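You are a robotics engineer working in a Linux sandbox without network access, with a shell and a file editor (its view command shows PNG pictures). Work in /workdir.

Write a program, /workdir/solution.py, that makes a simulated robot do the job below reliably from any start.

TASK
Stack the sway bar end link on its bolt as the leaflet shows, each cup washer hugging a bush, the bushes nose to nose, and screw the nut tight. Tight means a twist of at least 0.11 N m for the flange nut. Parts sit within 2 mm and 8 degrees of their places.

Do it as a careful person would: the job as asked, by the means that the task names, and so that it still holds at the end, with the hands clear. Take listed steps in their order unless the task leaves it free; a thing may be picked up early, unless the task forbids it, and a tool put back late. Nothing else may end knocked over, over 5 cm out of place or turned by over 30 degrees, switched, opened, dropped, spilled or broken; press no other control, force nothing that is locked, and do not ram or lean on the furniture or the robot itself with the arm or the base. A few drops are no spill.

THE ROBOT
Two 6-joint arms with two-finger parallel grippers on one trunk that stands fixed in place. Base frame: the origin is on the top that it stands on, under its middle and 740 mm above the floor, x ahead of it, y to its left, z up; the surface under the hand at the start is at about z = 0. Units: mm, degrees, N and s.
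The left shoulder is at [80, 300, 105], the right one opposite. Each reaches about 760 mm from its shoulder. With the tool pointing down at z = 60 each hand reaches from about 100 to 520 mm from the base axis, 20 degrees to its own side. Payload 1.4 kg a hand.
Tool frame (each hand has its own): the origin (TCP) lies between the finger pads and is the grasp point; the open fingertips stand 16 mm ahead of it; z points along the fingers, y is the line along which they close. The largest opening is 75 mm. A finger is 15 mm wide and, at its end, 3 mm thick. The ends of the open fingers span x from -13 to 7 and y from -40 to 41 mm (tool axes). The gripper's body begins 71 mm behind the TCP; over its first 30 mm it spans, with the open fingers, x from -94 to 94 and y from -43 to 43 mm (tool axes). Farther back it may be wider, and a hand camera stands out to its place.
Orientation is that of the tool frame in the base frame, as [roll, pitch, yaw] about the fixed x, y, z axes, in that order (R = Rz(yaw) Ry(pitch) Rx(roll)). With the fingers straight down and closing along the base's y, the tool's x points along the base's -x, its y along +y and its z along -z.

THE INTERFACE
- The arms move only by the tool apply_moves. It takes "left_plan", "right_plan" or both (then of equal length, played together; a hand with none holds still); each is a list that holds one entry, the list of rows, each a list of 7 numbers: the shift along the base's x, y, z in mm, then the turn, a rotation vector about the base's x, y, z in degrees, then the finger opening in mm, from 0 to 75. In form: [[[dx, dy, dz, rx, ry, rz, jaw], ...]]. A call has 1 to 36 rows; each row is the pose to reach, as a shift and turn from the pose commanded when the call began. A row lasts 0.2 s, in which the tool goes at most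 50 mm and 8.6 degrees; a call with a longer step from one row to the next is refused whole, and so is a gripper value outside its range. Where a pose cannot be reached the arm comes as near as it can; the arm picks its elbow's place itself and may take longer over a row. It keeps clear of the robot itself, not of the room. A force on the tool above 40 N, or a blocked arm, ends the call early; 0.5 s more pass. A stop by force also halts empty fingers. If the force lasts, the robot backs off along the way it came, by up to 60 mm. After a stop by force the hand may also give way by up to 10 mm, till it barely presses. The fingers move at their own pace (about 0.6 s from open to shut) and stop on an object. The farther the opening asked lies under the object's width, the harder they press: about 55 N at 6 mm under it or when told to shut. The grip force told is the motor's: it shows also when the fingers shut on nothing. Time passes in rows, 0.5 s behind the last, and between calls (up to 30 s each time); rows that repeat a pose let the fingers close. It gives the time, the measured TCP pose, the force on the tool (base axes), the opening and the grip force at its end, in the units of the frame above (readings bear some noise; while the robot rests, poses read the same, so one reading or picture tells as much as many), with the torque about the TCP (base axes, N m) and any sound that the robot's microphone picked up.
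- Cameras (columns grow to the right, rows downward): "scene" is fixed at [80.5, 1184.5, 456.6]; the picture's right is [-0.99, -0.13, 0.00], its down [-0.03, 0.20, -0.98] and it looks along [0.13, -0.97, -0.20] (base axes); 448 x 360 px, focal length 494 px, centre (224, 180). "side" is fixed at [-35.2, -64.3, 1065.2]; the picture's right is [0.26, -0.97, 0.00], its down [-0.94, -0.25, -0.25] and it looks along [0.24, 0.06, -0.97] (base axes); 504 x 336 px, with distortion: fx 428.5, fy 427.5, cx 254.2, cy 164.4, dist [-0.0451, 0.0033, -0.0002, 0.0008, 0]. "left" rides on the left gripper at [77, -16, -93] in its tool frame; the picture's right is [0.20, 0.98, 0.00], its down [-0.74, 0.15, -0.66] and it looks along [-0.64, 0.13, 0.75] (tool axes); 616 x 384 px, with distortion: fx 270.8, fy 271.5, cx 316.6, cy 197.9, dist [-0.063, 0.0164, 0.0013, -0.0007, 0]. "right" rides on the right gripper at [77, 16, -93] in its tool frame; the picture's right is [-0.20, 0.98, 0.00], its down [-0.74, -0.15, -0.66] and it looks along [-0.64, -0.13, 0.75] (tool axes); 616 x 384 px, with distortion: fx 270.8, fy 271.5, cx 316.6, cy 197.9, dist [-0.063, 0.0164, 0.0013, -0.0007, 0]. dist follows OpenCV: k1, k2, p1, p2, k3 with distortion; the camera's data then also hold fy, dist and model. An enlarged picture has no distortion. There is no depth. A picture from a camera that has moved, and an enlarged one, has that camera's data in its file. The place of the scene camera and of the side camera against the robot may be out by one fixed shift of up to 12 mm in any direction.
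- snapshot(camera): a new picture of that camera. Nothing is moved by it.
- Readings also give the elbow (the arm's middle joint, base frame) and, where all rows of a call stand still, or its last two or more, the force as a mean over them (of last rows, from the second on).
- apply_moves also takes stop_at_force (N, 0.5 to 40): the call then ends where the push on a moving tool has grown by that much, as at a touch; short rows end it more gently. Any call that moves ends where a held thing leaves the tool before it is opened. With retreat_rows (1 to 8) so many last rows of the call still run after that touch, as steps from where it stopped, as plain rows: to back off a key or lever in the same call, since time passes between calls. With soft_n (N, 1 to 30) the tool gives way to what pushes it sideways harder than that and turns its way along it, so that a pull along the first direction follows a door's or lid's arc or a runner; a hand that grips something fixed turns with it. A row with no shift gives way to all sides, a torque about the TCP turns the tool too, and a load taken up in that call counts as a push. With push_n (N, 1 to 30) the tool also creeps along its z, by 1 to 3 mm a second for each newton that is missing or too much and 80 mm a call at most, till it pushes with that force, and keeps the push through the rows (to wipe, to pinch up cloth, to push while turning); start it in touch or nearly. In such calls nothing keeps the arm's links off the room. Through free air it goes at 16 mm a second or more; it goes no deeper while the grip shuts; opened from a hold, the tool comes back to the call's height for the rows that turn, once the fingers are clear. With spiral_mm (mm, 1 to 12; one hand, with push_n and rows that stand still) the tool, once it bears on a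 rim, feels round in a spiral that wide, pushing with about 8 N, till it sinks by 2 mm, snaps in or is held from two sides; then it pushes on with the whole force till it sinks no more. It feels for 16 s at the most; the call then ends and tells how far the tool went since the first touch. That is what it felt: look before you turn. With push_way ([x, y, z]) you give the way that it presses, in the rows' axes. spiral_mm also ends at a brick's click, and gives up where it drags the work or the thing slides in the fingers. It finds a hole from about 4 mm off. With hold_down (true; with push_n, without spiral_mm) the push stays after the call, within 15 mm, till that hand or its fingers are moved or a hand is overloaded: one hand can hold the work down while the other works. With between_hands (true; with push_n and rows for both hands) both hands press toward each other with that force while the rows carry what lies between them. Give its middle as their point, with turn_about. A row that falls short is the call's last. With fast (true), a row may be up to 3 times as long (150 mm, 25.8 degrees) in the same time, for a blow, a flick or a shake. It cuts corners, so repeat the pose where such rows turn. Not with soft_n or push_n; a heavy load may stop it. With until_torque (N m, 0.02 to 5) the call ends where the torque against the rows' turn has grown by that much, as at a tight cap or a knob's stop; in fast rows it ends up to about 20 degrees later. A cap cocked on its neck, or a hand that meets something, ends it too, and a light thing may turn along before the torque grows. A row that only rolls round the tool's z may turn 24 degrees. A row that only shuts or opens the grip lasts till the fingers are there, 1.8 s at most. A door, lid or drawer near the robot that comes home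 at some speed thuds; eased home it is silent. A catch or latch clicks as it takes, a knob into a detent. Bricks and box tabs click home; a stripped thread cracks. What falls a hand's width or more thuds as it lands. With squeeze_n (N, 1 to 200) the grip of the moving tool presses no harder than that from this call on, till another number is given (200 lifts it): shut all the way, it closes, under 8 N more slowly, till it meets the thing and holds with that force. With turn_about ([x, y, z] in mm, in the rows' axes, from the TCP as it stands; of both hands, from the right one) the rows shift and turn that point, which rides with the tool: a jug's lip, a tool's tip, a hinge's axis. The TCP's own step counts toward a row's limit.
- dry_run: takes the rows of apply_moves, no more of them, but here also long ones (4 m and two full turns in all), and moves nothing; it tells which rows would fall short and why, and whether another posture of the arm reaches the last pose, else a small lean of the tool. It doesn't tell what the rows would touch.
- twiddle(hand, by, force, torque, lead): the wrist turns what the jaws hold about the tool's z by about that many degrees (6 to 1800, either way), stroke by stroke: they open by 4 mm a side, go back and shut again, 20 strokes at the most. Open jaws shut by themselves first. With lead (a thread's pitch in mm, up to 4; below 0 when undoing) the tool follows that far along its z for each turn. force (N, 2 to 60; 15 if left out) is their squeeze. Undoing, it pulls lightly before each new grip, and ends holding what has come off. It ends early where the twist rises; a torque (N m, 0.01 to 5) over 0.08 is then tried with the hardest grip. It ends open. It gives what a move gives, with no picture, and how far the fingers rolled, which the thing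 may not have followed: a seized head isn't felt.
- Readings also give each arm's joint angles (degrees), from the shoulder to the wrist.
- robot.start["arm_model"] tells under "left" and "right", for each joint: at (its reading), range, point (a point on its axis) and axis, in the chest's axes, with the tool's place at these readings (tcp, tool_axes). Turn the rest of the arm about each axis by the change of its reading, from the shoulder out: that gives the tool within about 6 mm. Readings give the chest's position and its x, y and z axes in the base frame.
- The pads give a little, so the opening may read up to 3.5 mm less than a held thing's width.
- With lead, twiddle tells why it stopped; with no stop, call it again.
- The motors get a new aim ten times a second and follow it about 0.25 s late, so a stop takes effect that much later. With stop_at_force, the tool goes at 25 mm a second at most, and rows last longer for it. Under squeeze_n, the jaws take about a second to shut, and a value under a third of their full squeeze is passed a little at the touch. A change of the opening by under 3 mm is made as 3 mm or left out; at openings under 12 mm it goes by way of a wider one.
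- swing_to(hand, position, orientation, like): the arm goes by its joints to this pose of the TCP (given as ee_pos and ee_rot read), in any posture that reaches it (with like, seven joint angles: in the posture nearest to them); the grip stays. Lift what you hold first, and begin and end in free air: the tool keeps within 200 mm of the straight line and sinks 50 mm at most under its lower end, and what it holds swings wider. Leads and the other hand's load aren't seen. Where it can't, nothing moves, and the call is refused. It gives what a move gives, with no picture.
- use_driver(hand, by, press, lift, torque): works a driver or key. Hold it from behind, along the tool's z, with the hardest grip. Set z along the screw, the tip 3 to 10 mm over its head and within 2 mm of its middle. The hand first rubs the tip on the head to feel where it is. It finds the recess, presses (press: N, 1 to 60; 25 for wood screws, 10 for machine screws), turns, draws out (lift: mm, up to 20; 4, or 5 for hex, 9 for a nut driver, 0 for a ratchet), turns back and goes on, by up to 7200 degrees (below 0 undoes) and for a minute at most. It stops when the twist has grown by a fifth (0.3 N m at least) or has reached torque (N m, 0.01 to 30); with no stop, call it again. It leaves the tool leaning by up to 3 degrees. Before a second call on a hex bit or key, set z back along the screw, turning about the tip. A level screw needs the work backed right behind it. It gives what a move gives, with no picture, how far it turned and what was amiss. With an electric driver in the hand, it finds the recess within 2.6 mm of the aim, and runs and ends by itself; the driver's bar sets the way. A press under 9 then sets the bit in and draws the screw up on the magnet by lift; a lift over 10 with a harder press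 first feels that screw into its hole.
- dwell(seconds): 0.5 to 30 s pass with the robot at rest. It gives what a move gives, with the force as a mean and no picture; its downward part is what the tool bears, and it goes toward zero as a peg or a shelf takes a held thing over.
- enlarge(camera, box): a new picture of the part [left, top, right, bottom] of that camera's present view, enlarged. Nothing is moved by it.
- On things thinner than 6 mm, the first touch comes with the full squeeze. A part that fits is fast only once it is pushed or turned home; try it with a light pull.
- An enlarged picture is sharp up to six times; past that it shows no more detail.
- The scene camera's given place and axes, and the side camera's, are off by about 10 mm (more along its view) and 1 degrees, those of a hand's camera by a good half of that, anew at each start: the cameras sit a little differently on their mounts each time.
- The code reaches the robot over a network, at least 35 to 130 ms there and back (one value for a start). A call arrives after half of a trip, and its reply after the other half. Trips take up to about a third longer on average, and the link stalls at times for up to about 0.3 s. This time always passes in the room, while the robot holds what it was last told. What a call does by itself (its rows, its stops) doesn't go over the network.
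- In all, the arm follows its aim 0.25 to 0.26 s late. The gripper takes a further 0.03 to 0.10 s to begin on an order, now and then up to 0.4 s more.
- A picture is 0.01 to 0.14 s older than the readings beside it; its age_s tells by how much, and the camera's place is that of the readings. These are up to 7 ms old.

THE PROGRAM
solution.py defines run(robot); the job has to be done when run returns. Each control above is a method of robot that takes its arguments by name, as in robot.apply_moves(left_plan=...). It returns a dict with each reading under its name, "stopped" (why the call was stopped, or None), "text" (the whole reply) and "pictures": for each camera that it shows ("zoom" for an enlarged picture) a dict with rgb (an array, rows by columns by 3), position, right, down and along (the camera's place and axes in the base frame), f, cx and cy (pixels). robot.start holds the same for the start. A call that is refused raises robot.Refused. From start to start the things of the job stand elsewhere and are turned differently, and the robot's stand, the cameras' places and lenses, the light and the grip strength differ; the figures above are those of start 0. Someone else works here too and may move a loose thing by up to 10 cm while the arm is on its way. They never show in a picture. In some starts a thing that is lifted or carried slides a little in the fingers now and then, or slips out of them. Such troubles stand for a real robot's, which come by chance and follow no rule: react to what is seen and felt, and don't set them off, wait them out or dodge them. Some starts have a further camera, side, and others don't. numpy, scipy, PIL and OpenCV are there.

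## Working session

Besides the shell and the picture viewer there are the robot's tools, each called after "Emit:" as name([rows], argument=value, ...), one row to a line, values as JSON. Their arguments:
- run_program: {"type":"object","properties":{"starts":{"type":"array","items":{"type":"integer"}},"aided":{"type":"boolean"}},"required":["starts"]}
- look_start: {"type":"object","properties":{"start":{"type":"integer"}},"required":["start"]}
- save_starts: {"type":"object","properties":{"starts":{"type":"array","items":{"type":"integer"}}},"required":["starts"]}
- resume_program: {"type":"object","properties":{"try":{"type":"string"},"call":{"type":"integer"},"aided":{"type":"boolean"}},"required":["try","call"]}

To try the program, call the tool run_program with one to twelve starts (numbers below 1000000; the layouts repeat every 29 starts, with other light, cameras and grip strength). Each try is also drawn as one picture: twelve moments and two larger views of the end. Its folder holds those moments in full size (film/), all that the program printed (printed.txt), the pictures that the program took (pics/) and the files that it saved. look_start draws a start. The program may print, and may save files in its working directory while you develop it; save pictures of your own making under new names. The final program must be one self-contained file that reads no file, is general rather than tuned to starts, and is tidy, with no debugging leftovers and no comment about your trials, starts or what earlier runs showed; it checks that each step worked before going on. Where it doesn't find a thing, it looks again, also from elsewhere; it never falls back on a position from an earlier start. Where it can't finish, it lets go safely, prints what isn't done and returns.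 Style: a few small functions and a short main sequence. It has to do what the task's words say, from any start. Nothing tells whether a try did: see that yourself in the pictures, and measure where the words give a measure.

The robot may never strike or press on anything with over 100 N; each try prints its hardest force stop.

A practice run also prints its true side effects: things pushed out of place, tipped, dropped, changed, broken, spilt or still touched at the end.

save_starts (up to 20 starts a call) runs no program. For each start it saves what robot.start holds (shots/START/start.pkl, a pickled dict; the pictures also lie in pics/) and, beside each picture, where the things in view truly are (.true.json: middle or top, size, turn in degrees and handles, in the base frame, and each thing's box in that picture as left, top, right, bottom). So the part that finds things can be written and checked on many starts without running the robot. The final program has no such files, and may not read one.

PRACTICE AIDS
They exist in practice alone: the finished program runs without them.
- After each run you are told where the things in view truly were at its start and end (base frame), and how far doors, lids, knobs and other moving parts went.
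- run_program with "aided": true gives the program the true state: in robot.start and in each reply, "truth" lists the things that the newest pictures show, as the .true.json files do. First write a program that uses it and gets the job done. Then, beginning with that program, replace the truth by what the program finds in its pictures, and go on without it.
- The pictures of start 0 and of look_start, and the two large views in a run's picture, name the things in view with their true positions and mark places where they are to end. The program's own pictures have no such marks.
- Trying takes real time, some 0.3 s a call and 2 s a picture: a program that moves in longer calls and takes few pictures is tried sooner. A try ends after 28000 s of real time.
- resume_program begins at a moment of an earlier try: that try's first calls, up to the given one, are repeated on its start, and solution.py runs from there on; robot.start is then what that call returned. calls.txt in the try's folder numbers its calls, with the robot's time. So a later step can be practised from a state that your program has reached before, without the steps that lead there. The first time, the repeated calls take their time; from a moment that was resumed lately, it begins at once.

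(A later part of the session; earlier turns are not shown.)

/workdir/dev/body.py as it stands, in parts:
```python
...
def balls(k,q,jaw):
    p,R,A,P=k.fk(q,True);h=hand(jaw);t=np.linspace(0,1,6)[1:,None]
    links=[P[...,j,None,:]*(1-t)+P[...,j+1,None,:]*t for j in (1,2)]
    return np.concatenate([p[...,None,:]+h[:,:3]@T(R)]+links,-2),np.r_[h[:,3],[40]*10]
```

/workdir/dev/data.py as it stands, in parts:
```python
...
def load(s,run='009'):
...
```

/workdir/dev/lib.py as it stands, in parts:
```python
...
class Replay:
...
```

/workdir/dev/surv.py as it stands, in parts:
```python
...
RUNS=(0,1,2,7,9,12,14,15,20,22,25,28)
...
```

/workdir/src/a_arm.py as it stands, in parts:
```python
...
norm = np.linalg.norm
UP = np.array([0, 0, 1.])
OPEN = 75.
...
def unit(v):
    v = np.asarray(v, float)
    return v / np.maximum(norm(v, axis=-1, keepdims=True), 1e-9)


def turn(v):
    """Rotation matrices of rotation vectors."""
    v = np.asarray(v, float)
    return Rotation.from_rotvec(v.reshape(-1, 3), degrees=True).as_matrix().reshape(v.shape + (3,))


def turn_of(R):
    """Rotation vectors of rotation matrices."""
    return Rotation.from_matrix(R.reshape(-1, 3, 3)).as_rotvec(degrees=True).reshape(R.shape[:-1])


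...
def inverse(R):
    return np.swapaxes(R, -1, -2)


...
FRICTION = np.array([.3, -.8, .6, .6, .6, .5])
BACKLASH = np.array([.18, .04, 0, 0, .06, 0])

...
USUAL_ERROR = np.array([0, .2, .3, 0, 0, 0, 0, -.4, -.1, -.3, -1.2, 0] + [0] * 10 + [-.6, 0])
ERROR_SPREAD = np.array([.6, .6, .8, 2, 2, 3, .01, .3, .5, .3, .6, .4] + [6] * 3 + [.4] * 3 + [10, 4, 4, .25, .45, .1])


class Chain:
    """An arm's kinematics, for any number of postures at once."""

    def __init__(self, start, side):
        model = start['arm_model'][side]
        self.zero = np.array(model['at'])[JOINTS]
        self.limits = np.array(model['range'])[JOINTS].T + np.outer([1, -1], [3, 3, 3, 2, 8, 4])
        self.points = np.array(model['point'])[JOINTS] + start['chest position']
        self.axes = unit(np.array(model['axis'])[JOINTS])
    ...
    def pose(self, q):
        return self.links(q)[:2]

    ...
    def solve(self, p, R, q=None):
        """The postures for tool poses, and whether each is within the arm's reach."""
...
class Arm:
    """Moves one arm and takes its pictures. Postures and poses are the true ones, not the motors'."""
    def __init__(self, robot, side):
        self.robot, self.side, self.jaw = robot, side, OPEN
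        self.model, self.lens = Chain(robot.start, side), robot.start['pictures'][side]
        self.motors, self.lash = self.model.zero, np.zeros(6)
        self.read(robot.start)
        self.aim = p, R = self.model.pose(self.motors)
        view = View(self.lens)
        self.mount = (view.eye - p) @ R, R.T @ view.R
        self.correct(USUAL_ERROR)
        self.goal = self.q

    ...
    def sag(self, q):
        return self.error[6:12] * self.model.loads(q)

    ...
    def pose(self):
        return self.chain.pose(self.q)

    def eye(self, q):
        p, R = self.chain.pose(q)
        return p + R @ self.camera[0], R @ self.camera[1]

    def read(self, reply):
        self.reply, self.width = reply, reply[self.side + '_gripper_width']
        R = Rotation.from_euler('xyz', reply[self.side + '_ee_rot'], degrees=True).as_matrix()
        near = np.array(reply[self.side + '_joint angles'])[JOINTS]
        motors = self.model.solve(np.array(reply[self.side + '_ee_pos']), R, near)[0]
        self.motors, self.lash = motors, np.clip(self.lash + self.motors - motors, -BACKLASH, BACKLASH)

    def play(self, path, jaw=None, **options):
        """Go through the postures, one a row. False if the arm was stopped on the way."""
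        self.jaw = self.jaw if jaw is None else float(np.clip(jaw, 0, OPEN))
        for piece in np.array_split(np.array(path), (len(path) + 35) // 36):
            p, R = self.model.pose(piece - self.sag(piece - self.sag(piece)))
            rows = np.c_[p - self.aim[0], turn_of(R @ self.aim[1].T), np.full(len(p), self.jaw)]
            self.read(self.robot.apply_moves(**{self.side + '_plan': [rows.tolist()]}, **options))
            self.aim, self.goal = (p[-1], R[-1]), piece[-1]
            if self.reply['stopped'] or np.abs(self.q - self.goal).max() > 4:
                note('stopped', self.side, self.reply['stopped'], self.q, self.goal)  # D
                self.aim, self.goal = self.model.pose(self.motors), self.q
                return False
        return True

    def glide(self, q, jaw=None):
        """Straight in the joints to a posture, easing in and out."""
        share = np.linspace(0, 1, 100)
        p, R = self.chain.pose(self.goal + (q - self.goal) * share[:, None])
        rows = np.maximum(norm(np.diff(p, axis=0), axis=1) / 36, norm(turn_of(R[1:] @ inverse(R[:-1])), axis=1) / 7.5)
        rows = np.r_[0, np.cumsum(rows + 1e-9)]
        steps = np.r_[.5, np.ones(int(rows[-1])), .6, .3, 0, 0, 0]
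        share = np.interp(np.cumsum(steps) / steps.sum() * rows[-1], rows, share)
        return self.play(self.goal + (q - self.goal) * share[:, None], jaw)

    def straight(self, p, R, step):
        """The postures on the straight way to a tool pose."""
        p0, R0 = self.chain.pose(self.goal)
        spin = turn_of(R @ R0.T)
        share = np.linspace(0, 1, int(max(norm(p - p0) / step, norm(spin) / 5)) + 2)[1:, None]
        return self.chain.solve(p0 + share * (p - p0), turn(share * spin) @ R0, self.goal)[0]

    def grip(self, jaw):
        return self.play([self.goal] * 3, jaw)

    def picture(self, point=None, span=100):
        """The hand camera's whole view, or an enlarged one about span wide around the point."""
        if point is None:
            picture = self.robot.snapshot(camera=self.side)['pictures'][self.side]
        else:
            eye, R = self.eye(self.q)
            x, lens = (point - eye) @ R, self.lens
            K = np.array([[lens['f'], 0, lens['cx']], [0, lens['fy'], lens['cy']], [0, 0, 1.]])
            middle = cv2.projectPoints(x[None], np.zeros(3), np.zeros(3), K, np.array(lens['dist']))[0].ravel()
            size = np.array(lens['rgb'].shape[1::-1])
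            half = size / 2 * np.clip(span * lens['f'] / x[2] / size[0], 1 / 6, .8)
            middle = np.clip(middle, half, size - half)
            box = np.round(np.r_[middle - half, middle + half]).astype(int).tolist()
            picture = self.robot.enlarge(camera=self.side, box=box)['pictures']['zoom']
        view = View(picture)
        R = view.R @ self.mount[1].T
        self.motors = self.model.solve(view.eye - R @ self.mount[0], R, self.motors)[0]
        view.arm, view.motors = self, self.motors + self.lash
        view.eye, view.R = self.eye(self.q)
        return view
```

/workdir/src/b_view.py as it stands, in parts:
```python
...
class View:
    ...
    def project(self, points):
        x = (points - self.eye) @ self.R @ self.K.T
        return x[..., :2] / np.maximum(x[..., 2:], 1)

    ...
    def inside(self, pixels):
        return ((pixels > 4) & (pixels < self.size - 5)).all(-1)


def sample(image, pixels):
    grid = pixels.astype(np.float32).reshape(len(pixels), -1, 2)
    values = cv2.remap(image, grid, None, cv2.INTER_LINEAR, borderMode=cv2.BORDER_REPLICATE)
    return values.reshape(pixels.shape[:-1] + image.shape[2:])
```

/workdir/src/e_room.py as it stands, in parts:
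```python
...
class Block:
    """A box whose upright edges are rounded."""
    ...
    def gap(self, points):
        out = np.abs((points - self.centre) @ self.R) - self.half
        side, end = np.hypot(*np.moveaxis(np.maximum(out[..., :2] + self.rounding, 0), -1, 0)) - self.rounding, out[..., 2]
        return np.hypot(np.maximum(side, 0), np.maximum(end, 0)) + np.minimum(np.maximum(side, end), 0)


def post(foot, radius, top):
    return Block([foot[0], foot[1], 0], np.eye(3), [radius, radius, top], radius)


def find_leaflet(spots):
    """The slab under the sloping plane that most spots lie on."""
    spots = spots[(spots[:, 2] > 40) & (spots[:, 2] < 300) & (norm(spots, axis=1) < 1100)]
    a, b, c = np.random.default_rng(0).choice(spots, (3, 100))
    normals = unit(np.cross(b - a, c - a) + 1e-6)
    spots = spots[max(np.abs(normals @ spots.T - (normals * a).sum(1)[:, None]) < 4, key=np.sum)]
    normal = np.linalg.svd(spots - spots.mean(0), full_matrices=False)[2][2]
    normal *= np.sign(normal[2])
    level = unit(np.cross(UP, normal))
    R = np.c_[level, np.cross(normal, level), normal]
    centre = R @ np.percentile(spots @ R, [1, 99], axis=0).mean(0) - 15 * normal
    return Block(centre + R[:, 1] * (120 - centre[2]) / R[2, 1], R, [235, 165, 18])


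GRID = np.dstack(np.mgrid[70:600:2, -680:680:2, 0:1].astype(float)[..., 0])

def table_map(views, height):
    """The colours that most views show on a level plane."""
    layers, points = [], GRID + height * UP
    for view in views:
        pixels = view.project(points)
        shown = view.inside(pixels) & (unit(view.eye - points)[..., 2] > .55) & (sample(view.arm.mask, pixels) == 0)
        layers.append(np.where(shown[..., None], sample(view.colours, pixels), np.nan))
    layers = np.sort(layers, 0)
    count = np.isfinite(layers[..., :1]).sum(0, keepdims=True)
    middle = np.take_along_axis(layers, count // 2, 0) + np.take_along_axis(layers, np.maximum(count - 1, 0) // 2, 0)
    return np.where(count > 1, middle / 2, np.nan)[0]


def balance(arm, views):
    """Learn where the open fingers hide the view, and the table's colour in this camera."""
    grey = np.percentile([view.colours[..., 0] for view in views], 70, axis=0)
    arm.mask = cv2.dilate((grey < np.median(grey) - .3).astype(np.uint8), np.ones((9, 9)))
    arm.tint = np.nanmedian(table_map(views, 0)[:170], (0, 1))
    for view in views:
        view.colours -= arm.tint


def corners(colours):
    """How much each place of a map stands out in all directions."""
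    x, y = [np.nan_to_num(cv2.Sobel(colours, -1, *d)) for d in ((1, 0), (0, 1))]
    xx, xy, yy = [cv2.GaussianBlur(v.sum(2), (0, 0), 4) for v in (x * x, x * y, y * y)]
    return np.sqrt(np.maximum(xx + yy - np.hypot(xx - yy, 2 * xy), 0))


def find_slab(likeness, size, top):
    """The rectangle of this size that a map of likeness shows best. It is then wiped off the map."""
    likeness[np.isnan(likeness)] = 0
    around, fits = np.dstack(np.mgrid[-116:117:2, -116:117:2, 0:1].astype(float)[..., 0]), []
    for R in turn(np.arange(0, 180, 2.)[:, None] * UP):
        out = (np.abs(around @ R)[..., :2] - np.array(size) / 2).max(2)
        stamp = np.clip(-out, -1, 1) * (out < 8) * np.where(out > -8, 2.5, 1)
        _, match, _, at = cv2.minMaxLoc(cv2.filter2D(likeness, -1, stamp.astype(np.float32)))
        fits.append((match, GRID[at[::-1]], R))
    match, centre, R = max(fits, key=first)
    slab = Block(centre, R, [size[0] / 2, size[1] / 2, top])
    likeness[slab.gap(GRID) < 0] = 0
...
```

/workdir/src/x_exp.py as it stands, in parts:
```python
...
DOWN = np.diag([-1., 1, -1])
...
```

View /workdir/dev/m.png

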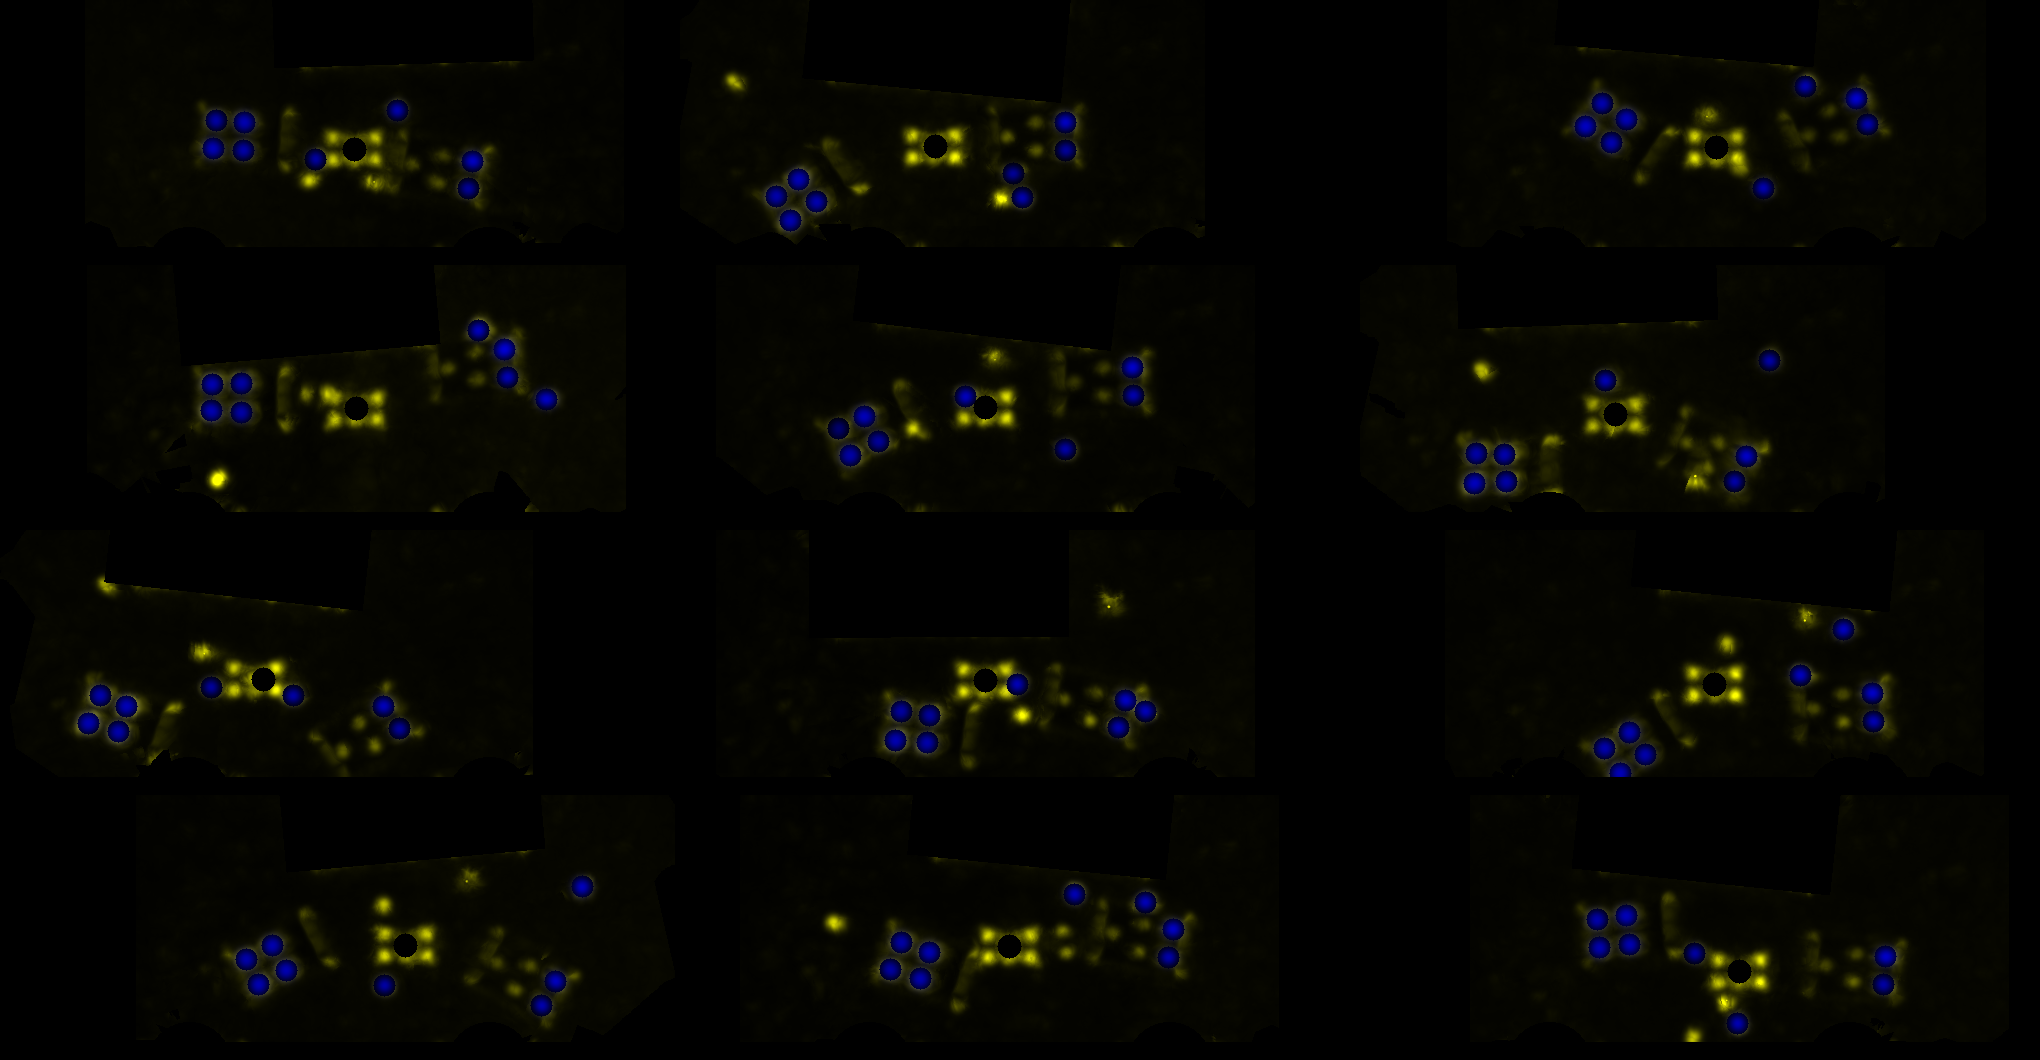

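```bash
cd /workdir; python - <<'E'
s=open('src/e_room.py').read()
s=s[:s.index('def table_map')]
s=s.replace("[1, 99], axis=0)","[.3, 99.7], axis=0)").replace("[235, 165, 18]","[225, 165, 18]")
s+='''def table_map(views, height):
    """What most views show on a level plane: three colours, how corner-like and how hole-like each place is."""
    layers, points = [], GRID + height * UP
    for view in views:
        pixels = view.project(points)
        shown = view.inside(pixels) & (unit(view.eye - points)[..., 2] > .55) & (sample(view.arm.mask, pixels) == 0)
        colours = sample(view.colours, pixels)
        x, y = np.gradient(colours[..., 0])
        xx, xy, yy = [cv2.GaussianBlur(v, (0, 0), 3) for v in (x * x, x * y, y * y)]
        corner = 8 * np.sqrt(np.maximum(xx + yy - np.hypot(xx - yy, 2 * xy), 0))
        soft = cv2.GaussianBlur(colours[..., 0], (0, 0), 1.7)
        xx, xy, yy = [cv2.Sobel(soft, -1, *order, scale=2.5) for order in ((2, 0), (1, 1), (0, 2))]
        layers.append(np.where(shown[..., None], np.dstack([colours, corner, xx + yy - np.hypot(xx - yy, 2 * xy)]), np.nan))
    layers = np.sort(layers, 0)
    count = np.isfinite(layers[..., :1]).sum(0, keepdims=True)
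    middle = np.take_along_axis(layers, count // 2, 0) + np.take_along_axis(layers, np.maximum(count - 1, 0) // 2, 0)
    return np.where(count > 1, middle / 2, 0)[0]


def balance(arm, views):
    """Learn where the open fingers hide the view, and the table's colour in this camera."""
    grey = np.percentile([view.colours[..., 0] for view in views], 70, axis=0)
    arm.mask = cv2.dilate((grey < np.median(grey) - .3).astype(np.uint8), np.ones((9, 9)))
    table = table_map(views, 0)[:170, :, :3]
    arm.tint = np.median(table[table[..., 0] > 0], 0)
    for view in views:
        view.colours -= arm.tint


def find_slab(likeness, size, top):
    """The rectangle of this size that a map of likeness shows best, or None. It is wiped off the map."""
    around, fits = np.dstack(np.mgrid[-116:117:2, -116:117:2, 0:1].astype(float)[..., 0]), []
    for R in turn(np.arange(0, 180, 2.)[:, None] * UP):
        out = (np.abs(around @ R)[..., :2] - np.array(size) / 2).max(2)
        stamp = np.clip(-out, -1, 1) * (out < 8) * np.where(out > -8, 2.5, 1)
        _, match, _, at = cv2.minMaxLoc(cv2.filter2D(likeness, -1, stamp.astype(np.float32)))
        fits.append((match, GRID[at[::-1]], R))
    match, centre, R = max(fits, key=first)
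    slab = Block(centre, R, [size[0] / 2, size[1] / 2, top])
    likeness[slab.gap(GRID) < 0] = 0
    return slab if match > size[0] * size[1] / 12 else None


def peaks(cue, least):
    rows, columns = np.nonzero((cue == ndimage.maximum_filter(cue, 11)) & (cue > least))
    order = np.argsort(-cue[rows, columns])
    return list(zip(rows[order], columns[order]))


'''
open('src/e_room.py','w').write(s)

s=open('src/a_arm.py').read()
s=s.replace('''class Chain:''','''# The hand as balls: a finger's as (x, z, radius), the others as (x, y, z, radius), in the tool's axes.
FINGER = np.array([(x, z, radius) for z, radius, across in (
    (14.5, 1.5, (-4, 0, 4.5)), (6, 2.7, (-10, -3, 3.5)), (-4, 4, (-18, -8, 2)), (-15, 5.5, (-28, -14, 1)),
    (-29, 7, (-43, -22, -1)), (-48, 11, (-86, -60, -32, -5))) for x in across])
WRIST = np.array([(x, y, -75, 26) for x in (-80, -48, -16) for y in (-25, 25)] + [
    (-44, 0, -122, 42), (-48, 0, -165, 44), (-80, 0, -166, 38), (-44, 0, -203, 42), (-44, 0, -240, 46),
    (72, 0, -112, 38), (25, 0, -120, 28)], float)


class Chain:''').replace("[10, 4, 4, .25, .45, .1])\n\n\n#","[10, 4, 4, .25, .45, .1])\n\n#")
s=s.replace("self.motors, self.lash = self.model.zero, np.zeros(6)","self.motors, self.lash, self.tint, self.held = self.model.zero, np.zeros(6), 0, None")
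s=s.replace('''    def read(self, reply):''','''    def balls(self, q, jaw=None):
        """Centres and radii of balls that cover the arm: fingers, wrist and, last, five each on its two long links."""
        p, R, _, points = self.chain.links(q)
        (x, z, radius), half = FINGER.T, (self.jaw if jaw is None else jaw) / 2
        hand = np.vstack([np.c_[x, side * (half + radius), z, radius] for side in (-1, 1)] + [WRIST])
        share = np.linspace(.2, 1, 5)[:, None]
        links = [points[..., j, None, :] * (1 - share) + points[..., j + 1, None, :] * share for j in (2, 1)]
        return np.concatenate([p[..., None, :] + hand[:, :3] @ inverse(R)] + links, -2), np.r_[hand[:, 3], [42] * 10]

    def read(self, reply):''')
s=s.replace('''    def play(self, path, jaw=None, **options):
        """Go through the postures, one a row. False if the arm was stopped on the way."""
        self.jaw = self.jaw if jaw is None else float(np.clip(jaw, 0, OPEN))
        for piece in np.array_split(np.array(path), (len(path) + 35) // 36):
            p, R = self.model.pose(piece - self.sag(piece - self.sag(piece)))
            rows = np.c_[p - self.aim[0], turn_of(R @ self.aim[1].T), np.full(len(p), self.jaw)]
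            self.read(self.robot.apply_moves(**{self.side + '_plan': [rows.tolist()]}, **options))
            self.aim, self.goal = (p[-1], R[-1]), piece[-1]
''','''    def plan(self, path):
        """The rows for a path of postures, and the pose that they leave commanded."""
        p, R = self.model.pose(path - self.sag(path - self.sag(path)))
        rows = np.c_[p - self.aim[0], turn_of(R @ self.aim[1].T), np.full(len(p), self.jaw)]
        return {self.side + '_plan': [rows.tolist()]}, (p[-1], R[-1])

    def reaches(self, path):
        return 'every row is in reach' in self.robot.dry_run(**self.plan(path)[0])['text']

    def play(self, path, jaw=None, **options):
        """Go through the postures, one a row. False if the arm was stopped on the way."""
        self.jaw = self.jaw if jaw is None else float(np.clip(jaw, 0, OPEN))
        for piece in np.array_split(np.array(path), (len(path) + 35) // 36):
            rows, self.aim = self.plan(piece)
            self.read(self.robot.apply_moves(**rows, **options))
            self.goal = piece[-1]
''')
s=s.replace('''    def straight(self, p, R, step):
        """The postures on the straight way to a tool pose."""
        p0, R0 = self.chain.pose(self.goal)
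        spin = turn_of(R @ R0.T)
        share = np.linspace(0, 1, int(max(norm(p - p0) / step, norm(spin) / 5)) + 2)[1:, None]
        return self.chain.solve(p0 + share * (p - p0), turn(share * spin) @ R0, self.goal)[0]

    def grip(self, jaw):
        return self.play([self.goal] * 3, jaw)
''','''    def line(self, p, R, step=2.5, **options):
        """Straight to a tool pose, leading each joint by its friction."""
        start, (p0, R0) = self.goal, self.chain.pose(self.goal)
        spin = turn_of(R @ R0.T)
        share = np.linspace(0, 1, int(max(norm(p - p0) / step, norm(spin) / 5)) + 2)[1:, None]
        path = self.chain.solve(p0 + share * (p - p0), turn(share * spin) @ R0, start)[0]
        self.lead = DRAG * np.clip((path[-1] - start) / .4, -1, 1)
        return self.play(np.vstack([path, path[-1:]]), **options)

    def settle(self, p, R):
        """To a near tool pose, shaking the joints ever less so that friction leaves them just there."""
        q, self.lead = self.chain.solve(p, R, self.goal)[0], 0
        shake = FRICTION * (np.linspace(2.5, .5, 16) * (-1) ** (np.arange(16) // 2))[:, None]
        if self.play(np.vstack([q + shake, [q] * 2])):
            (p, R), (at, turned), self.lash = self.aim, self.model.pose(self.motors), np.zeros(6)
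            self.aim = p + .6 * (at - p), turn(.6 * turn_of(turned @ R.T)) @ R

    def grip(self, jaw, **options):
        return self.play([self.goal] * 2, jaw, **options)
''')
s=s.replace("rows, self.aim = self.plan(piece)","rows, self.aim = self.plan(piece + self.lead)")
s=s.replace("self.motors, self.lash, self.tint, self.held = self.model.zero, np.zeros(6), 0, None","self.motors, self.lash, self.lead, self.tint, self.held = self.model.zero, np.zeros(6), 0, 0, None")
s=s.replace("        share = np.linspace(0, 1, 100)\n","        share, self.lead = np.linspace(0, 1, 100), 0\n")
s=s.replace("BACKLASH =","DRAG = np.array([.3, .45, .65, .65, .5, .4])\nBACKLASH =")
s=s.replace("""        view.eye, view.R = self.eye(self.q)
        return view""","""        view.eye, view.R = self.eye(self.q)
        view.colours -= self.tint
        return view""")
s=s.replace("self.aim, self.goal = self.model.pose(self.motors), self.q","self.aim, self.goal, self.lead = self.model.pose(self.motors), self.q, 0")
open('src/a_arm.py','w').write(s)
E
cd dev; cat > t.py <<'E'
from surv import *
robot=Replay('/workdir/runs/010_start0');a=Arm(robot,'left');DOWN=np.diag([-1.,1,-1])
print(a.chain.limits,a.chain.points)
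for p,al in (([300,-30,215],25),([300,170,215],25),([300,-130,215],30),([330,200,50],25)):
    p=np.array(p,float);az=np.degrees(np.arctan2(p[1]-300,p[0]-60));R=turn([0,0,az])@turn([0,-al,0])@DOWN;q,ok=a.chain.solve(p,R)
    print(q,ok,[ (turn([0,0,-az])@(a.chain.pose(q+d)[0]-p)) for d in (FRICTION,*np.diag(FRICTION))])
for s in RUNS:
  D=pickle.load(open(f'/workdir/runs/010_start{s}/dry.pkl','rb'))
  if s==0: print(D[0][1],D[1][1])
Q=np.array([q for s in RUNS for q,t in pickle.load(open(f'/workdir/runs/010_start{s}/dry.pkl','rb'))]);ok=np.array(['every row is in reach' in t for s in RUNS for q,t in pickle.load(open(f'/workdir/runs/010_start{s}/dry.pkl','rb'))])
B,r=a.balls(Q,40);n=2*len(FINGER)+len(WRIST)
g1=(post(a.chain.points[0],45,140).gap(B[:,:n])-r[:n]).min(1);g2=(norm(B[:,:n,None]-B[:,None,-5:-1],axis=3)-r[:n,None]-42).min((1,2));g3=(post([0,0],40,1000).gap(B)-r).min(1)
g=np.min([g1,g2,g3],0)
for lo in range(-60,120,15):k=(g>=lo)&(g<lo+15);print(lo,k.sum(),ok[k].mean() if k.any() else '')
for i in np.flatnonzero(~ok&(g>25))[:25]:print(Q[i],a.chain.pose(Q[i])[0],g1[i].round(),g2[i].round(),g3[i].round())
E
python t.py
```

```text
[[-145.  -85.    5.  -86.   10. -114.]
 [ 170.  115.  172.   86.  170.  114.]] [[ 60.1  299.9   64.1 ]
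 [ 79.67 299.7  105.21]
 [188.96 298.7  345.56]
 [440.82 296.6  359.9 ]
 [480.5  296.3  285.91]
 [441.07 296.3  250.6 ]]
[53.56 21.22 59.06 74.57 89.38 -0.17] True [array([-5.45, -0.81,  1.67]), array([-0.  , -2.14, -0.02]), array([-1.58, -0.06,  5.4 ]), array([-1.45,  0.02, -3.07]), array([-2.48, -0.01, -0.64]), array([-0.01,  1.74,  0.  ]), array([-0.  , -0.38, -0.  ])]
[28.05 -9.59 93.41 71.21 89.57 -0.24] True [array([-5.58, -0.09, -0.26]), array([ 0.  , -1.44, -0.01]), array([-1.56, -0.03,  3.52]), array([-1.59,  0.  , -3.12]), array([-2.48, -0.01, -0.63]), array([-0.01,  1.74,  0.01]), array([ 0.  , -0.38,  0.  ])]
[60.46 49.01 13.46 87.08 89.36 -0.06] False [array([-5.04, -1.25,  2.46]), array([-0.42, -2.58, -0.39]), array([-1.99, -0.07,  6.21]), array([-1.11,  0.02, -3.22]), array([-2.83, -0.01, -1.22]), array([-0.43,  1.74, -0.36]), array([-0.42, -0.38, -0.37])]
[ 20.18  -6.69 129.19  32.56  89.75  -0.05] True [array([-5.03, -0.14, -0.07]), array([-0.01, -1.51, -0.01]), array([ 0.74, -0.01,  3.75]), array([-3.35,  0.  , -3.13]), array([-2.49, -0.  , -0.63]), array([-0.01,  1.74,  0.01]), array([-0.01, -0.38, -0.  ])]
left hand would fall short: row 8 (row 8: the arm would meet the robot's body; short by 29.0 mm and 3.0 degrees; no clear posture reaches the last pose from here; it does with the tool turned by [8.0, 13.0, 0.0] degrees about the base axes) left hand would fall short: row 8 (row 8: the arm would meet the robot's body; short by 13.0 mm and 2.0 degrees; no clear posture reaches the last pose from here; it does with the tool turned by [-6.0, 29.0, 3.0] degrees about the base axes)
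-60 13 0.0
-45 19 0.0
-30 29 0.27586206896551724
-15 42 0.42857142857142855
0 40 0.525
15 60 0.6333333333333333
30 47 0.7446808510638298
45 36 0.8611111111111112
60 41 1.0
75 41 1.0
90 30 1.0
105 30 1.0
[ 80.62 -18.32 149.57  54.59 103.06 -65.5 ] [155.36 196.65  14.98] 43.0 64.0 64.0
[ 30.57 -34.87 152.52  56.02  72.85 -68.71] [161.55 228.93  15.09] 27.0 52.0 155.0
[ 26.63 -37.6  156.35  50.24  55.35 -70.76] [150.82 187.22  15.09] 32.0 47.0 138.0
[ 38.51 -31.31 151.16  56.34  81.45 -64.47] [163.93 236.38  15.02] 29.0 55.0 150.0
[ 79.98 -24.63 151.83  21.95  98.87  15.7 ] [113.61  79.62  14.87] 31.0 61.0 47.0
[ 73.6  -32.63 153.    43.69  66.09 -54.6 ] [ 72.32 137.74  15.02] 34.0 63.0 47.0
[ 99.83 -17.95 145.72  53.38  93.34 -67.3 ] [ 85.39 148.35  14.98] 61.0 77.0 39.0
[108.82 -28.46 149.8   55.32  84.61 -60.21] [ 41.58 174.46  15.09] 36.0 54.0 72.0
[ 69.51 -25.9  148.29  55.16  71.83 -82.58] [102.18 159.15  14.95] 50.0 67.0 64.0
[115.91 -11.1  141.48  51.73  95.88 -66.55] [ 39.46 125.36  14.75] 84.0 93.0 36.0
[120.95 -37.02 156.75  44.51 125.18  65.27] [ 39.04 141.18  14.93] 35.0 53.0 49.0
[ 76.03 -16.83 145.63  54.66  93.89 -50.28] [135.16 187.11  14.87] 45.0 48.0 56.0
[ 79.89 -30.83 151.27  52.06  65.83 -72.42] [ 56.39 154.08  14.88] 45.0 62.0 51.0
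[115.16  -8.84 139.96  52.26  96.3  -59.4 ] [ 41.13 126.82  14.82] 87.0 84.0 32.0
[107.94 -38.12 153.89  54.07 110.9   65.27] [ 42.46 172.56  15.13] 28.0 50.0 72.0
[ 24.9  -31.04 151.86  58.95  91.82  79.73] [149.96 216.5   14.91] 26.0 48.0 109.0
[ 55.7  -18.38 146.31  53.07  85.57  74.97] [ 99.09 145.5   14.76] 63.0 78.0 52.0
[ 28.53 -15.43 148.44  57.3   78.    48.49] [114.64 194.44  14.85] 34.0 38.0 118.0
[ 68.13 -18.82 148.67  18.63  89.48   0.22] [151.18  69.71  14.58] 45.0 70.0 75.0
[ 69.57 -25.79 148.25  55.07  71.82 -82.52] [102.17 158.75  14.88] 50.0 68.0 64.0
[ 57.08 -30.32 150.67  59.3   68.18 -89.25] [112.29 181.69  14.98] 32.0 52.0 93.0
[ 62.49 -32.15 151.29  61.31  79.1  -93.24] [127.06 197.84  15.03] 26.0 45.0 101.0
```

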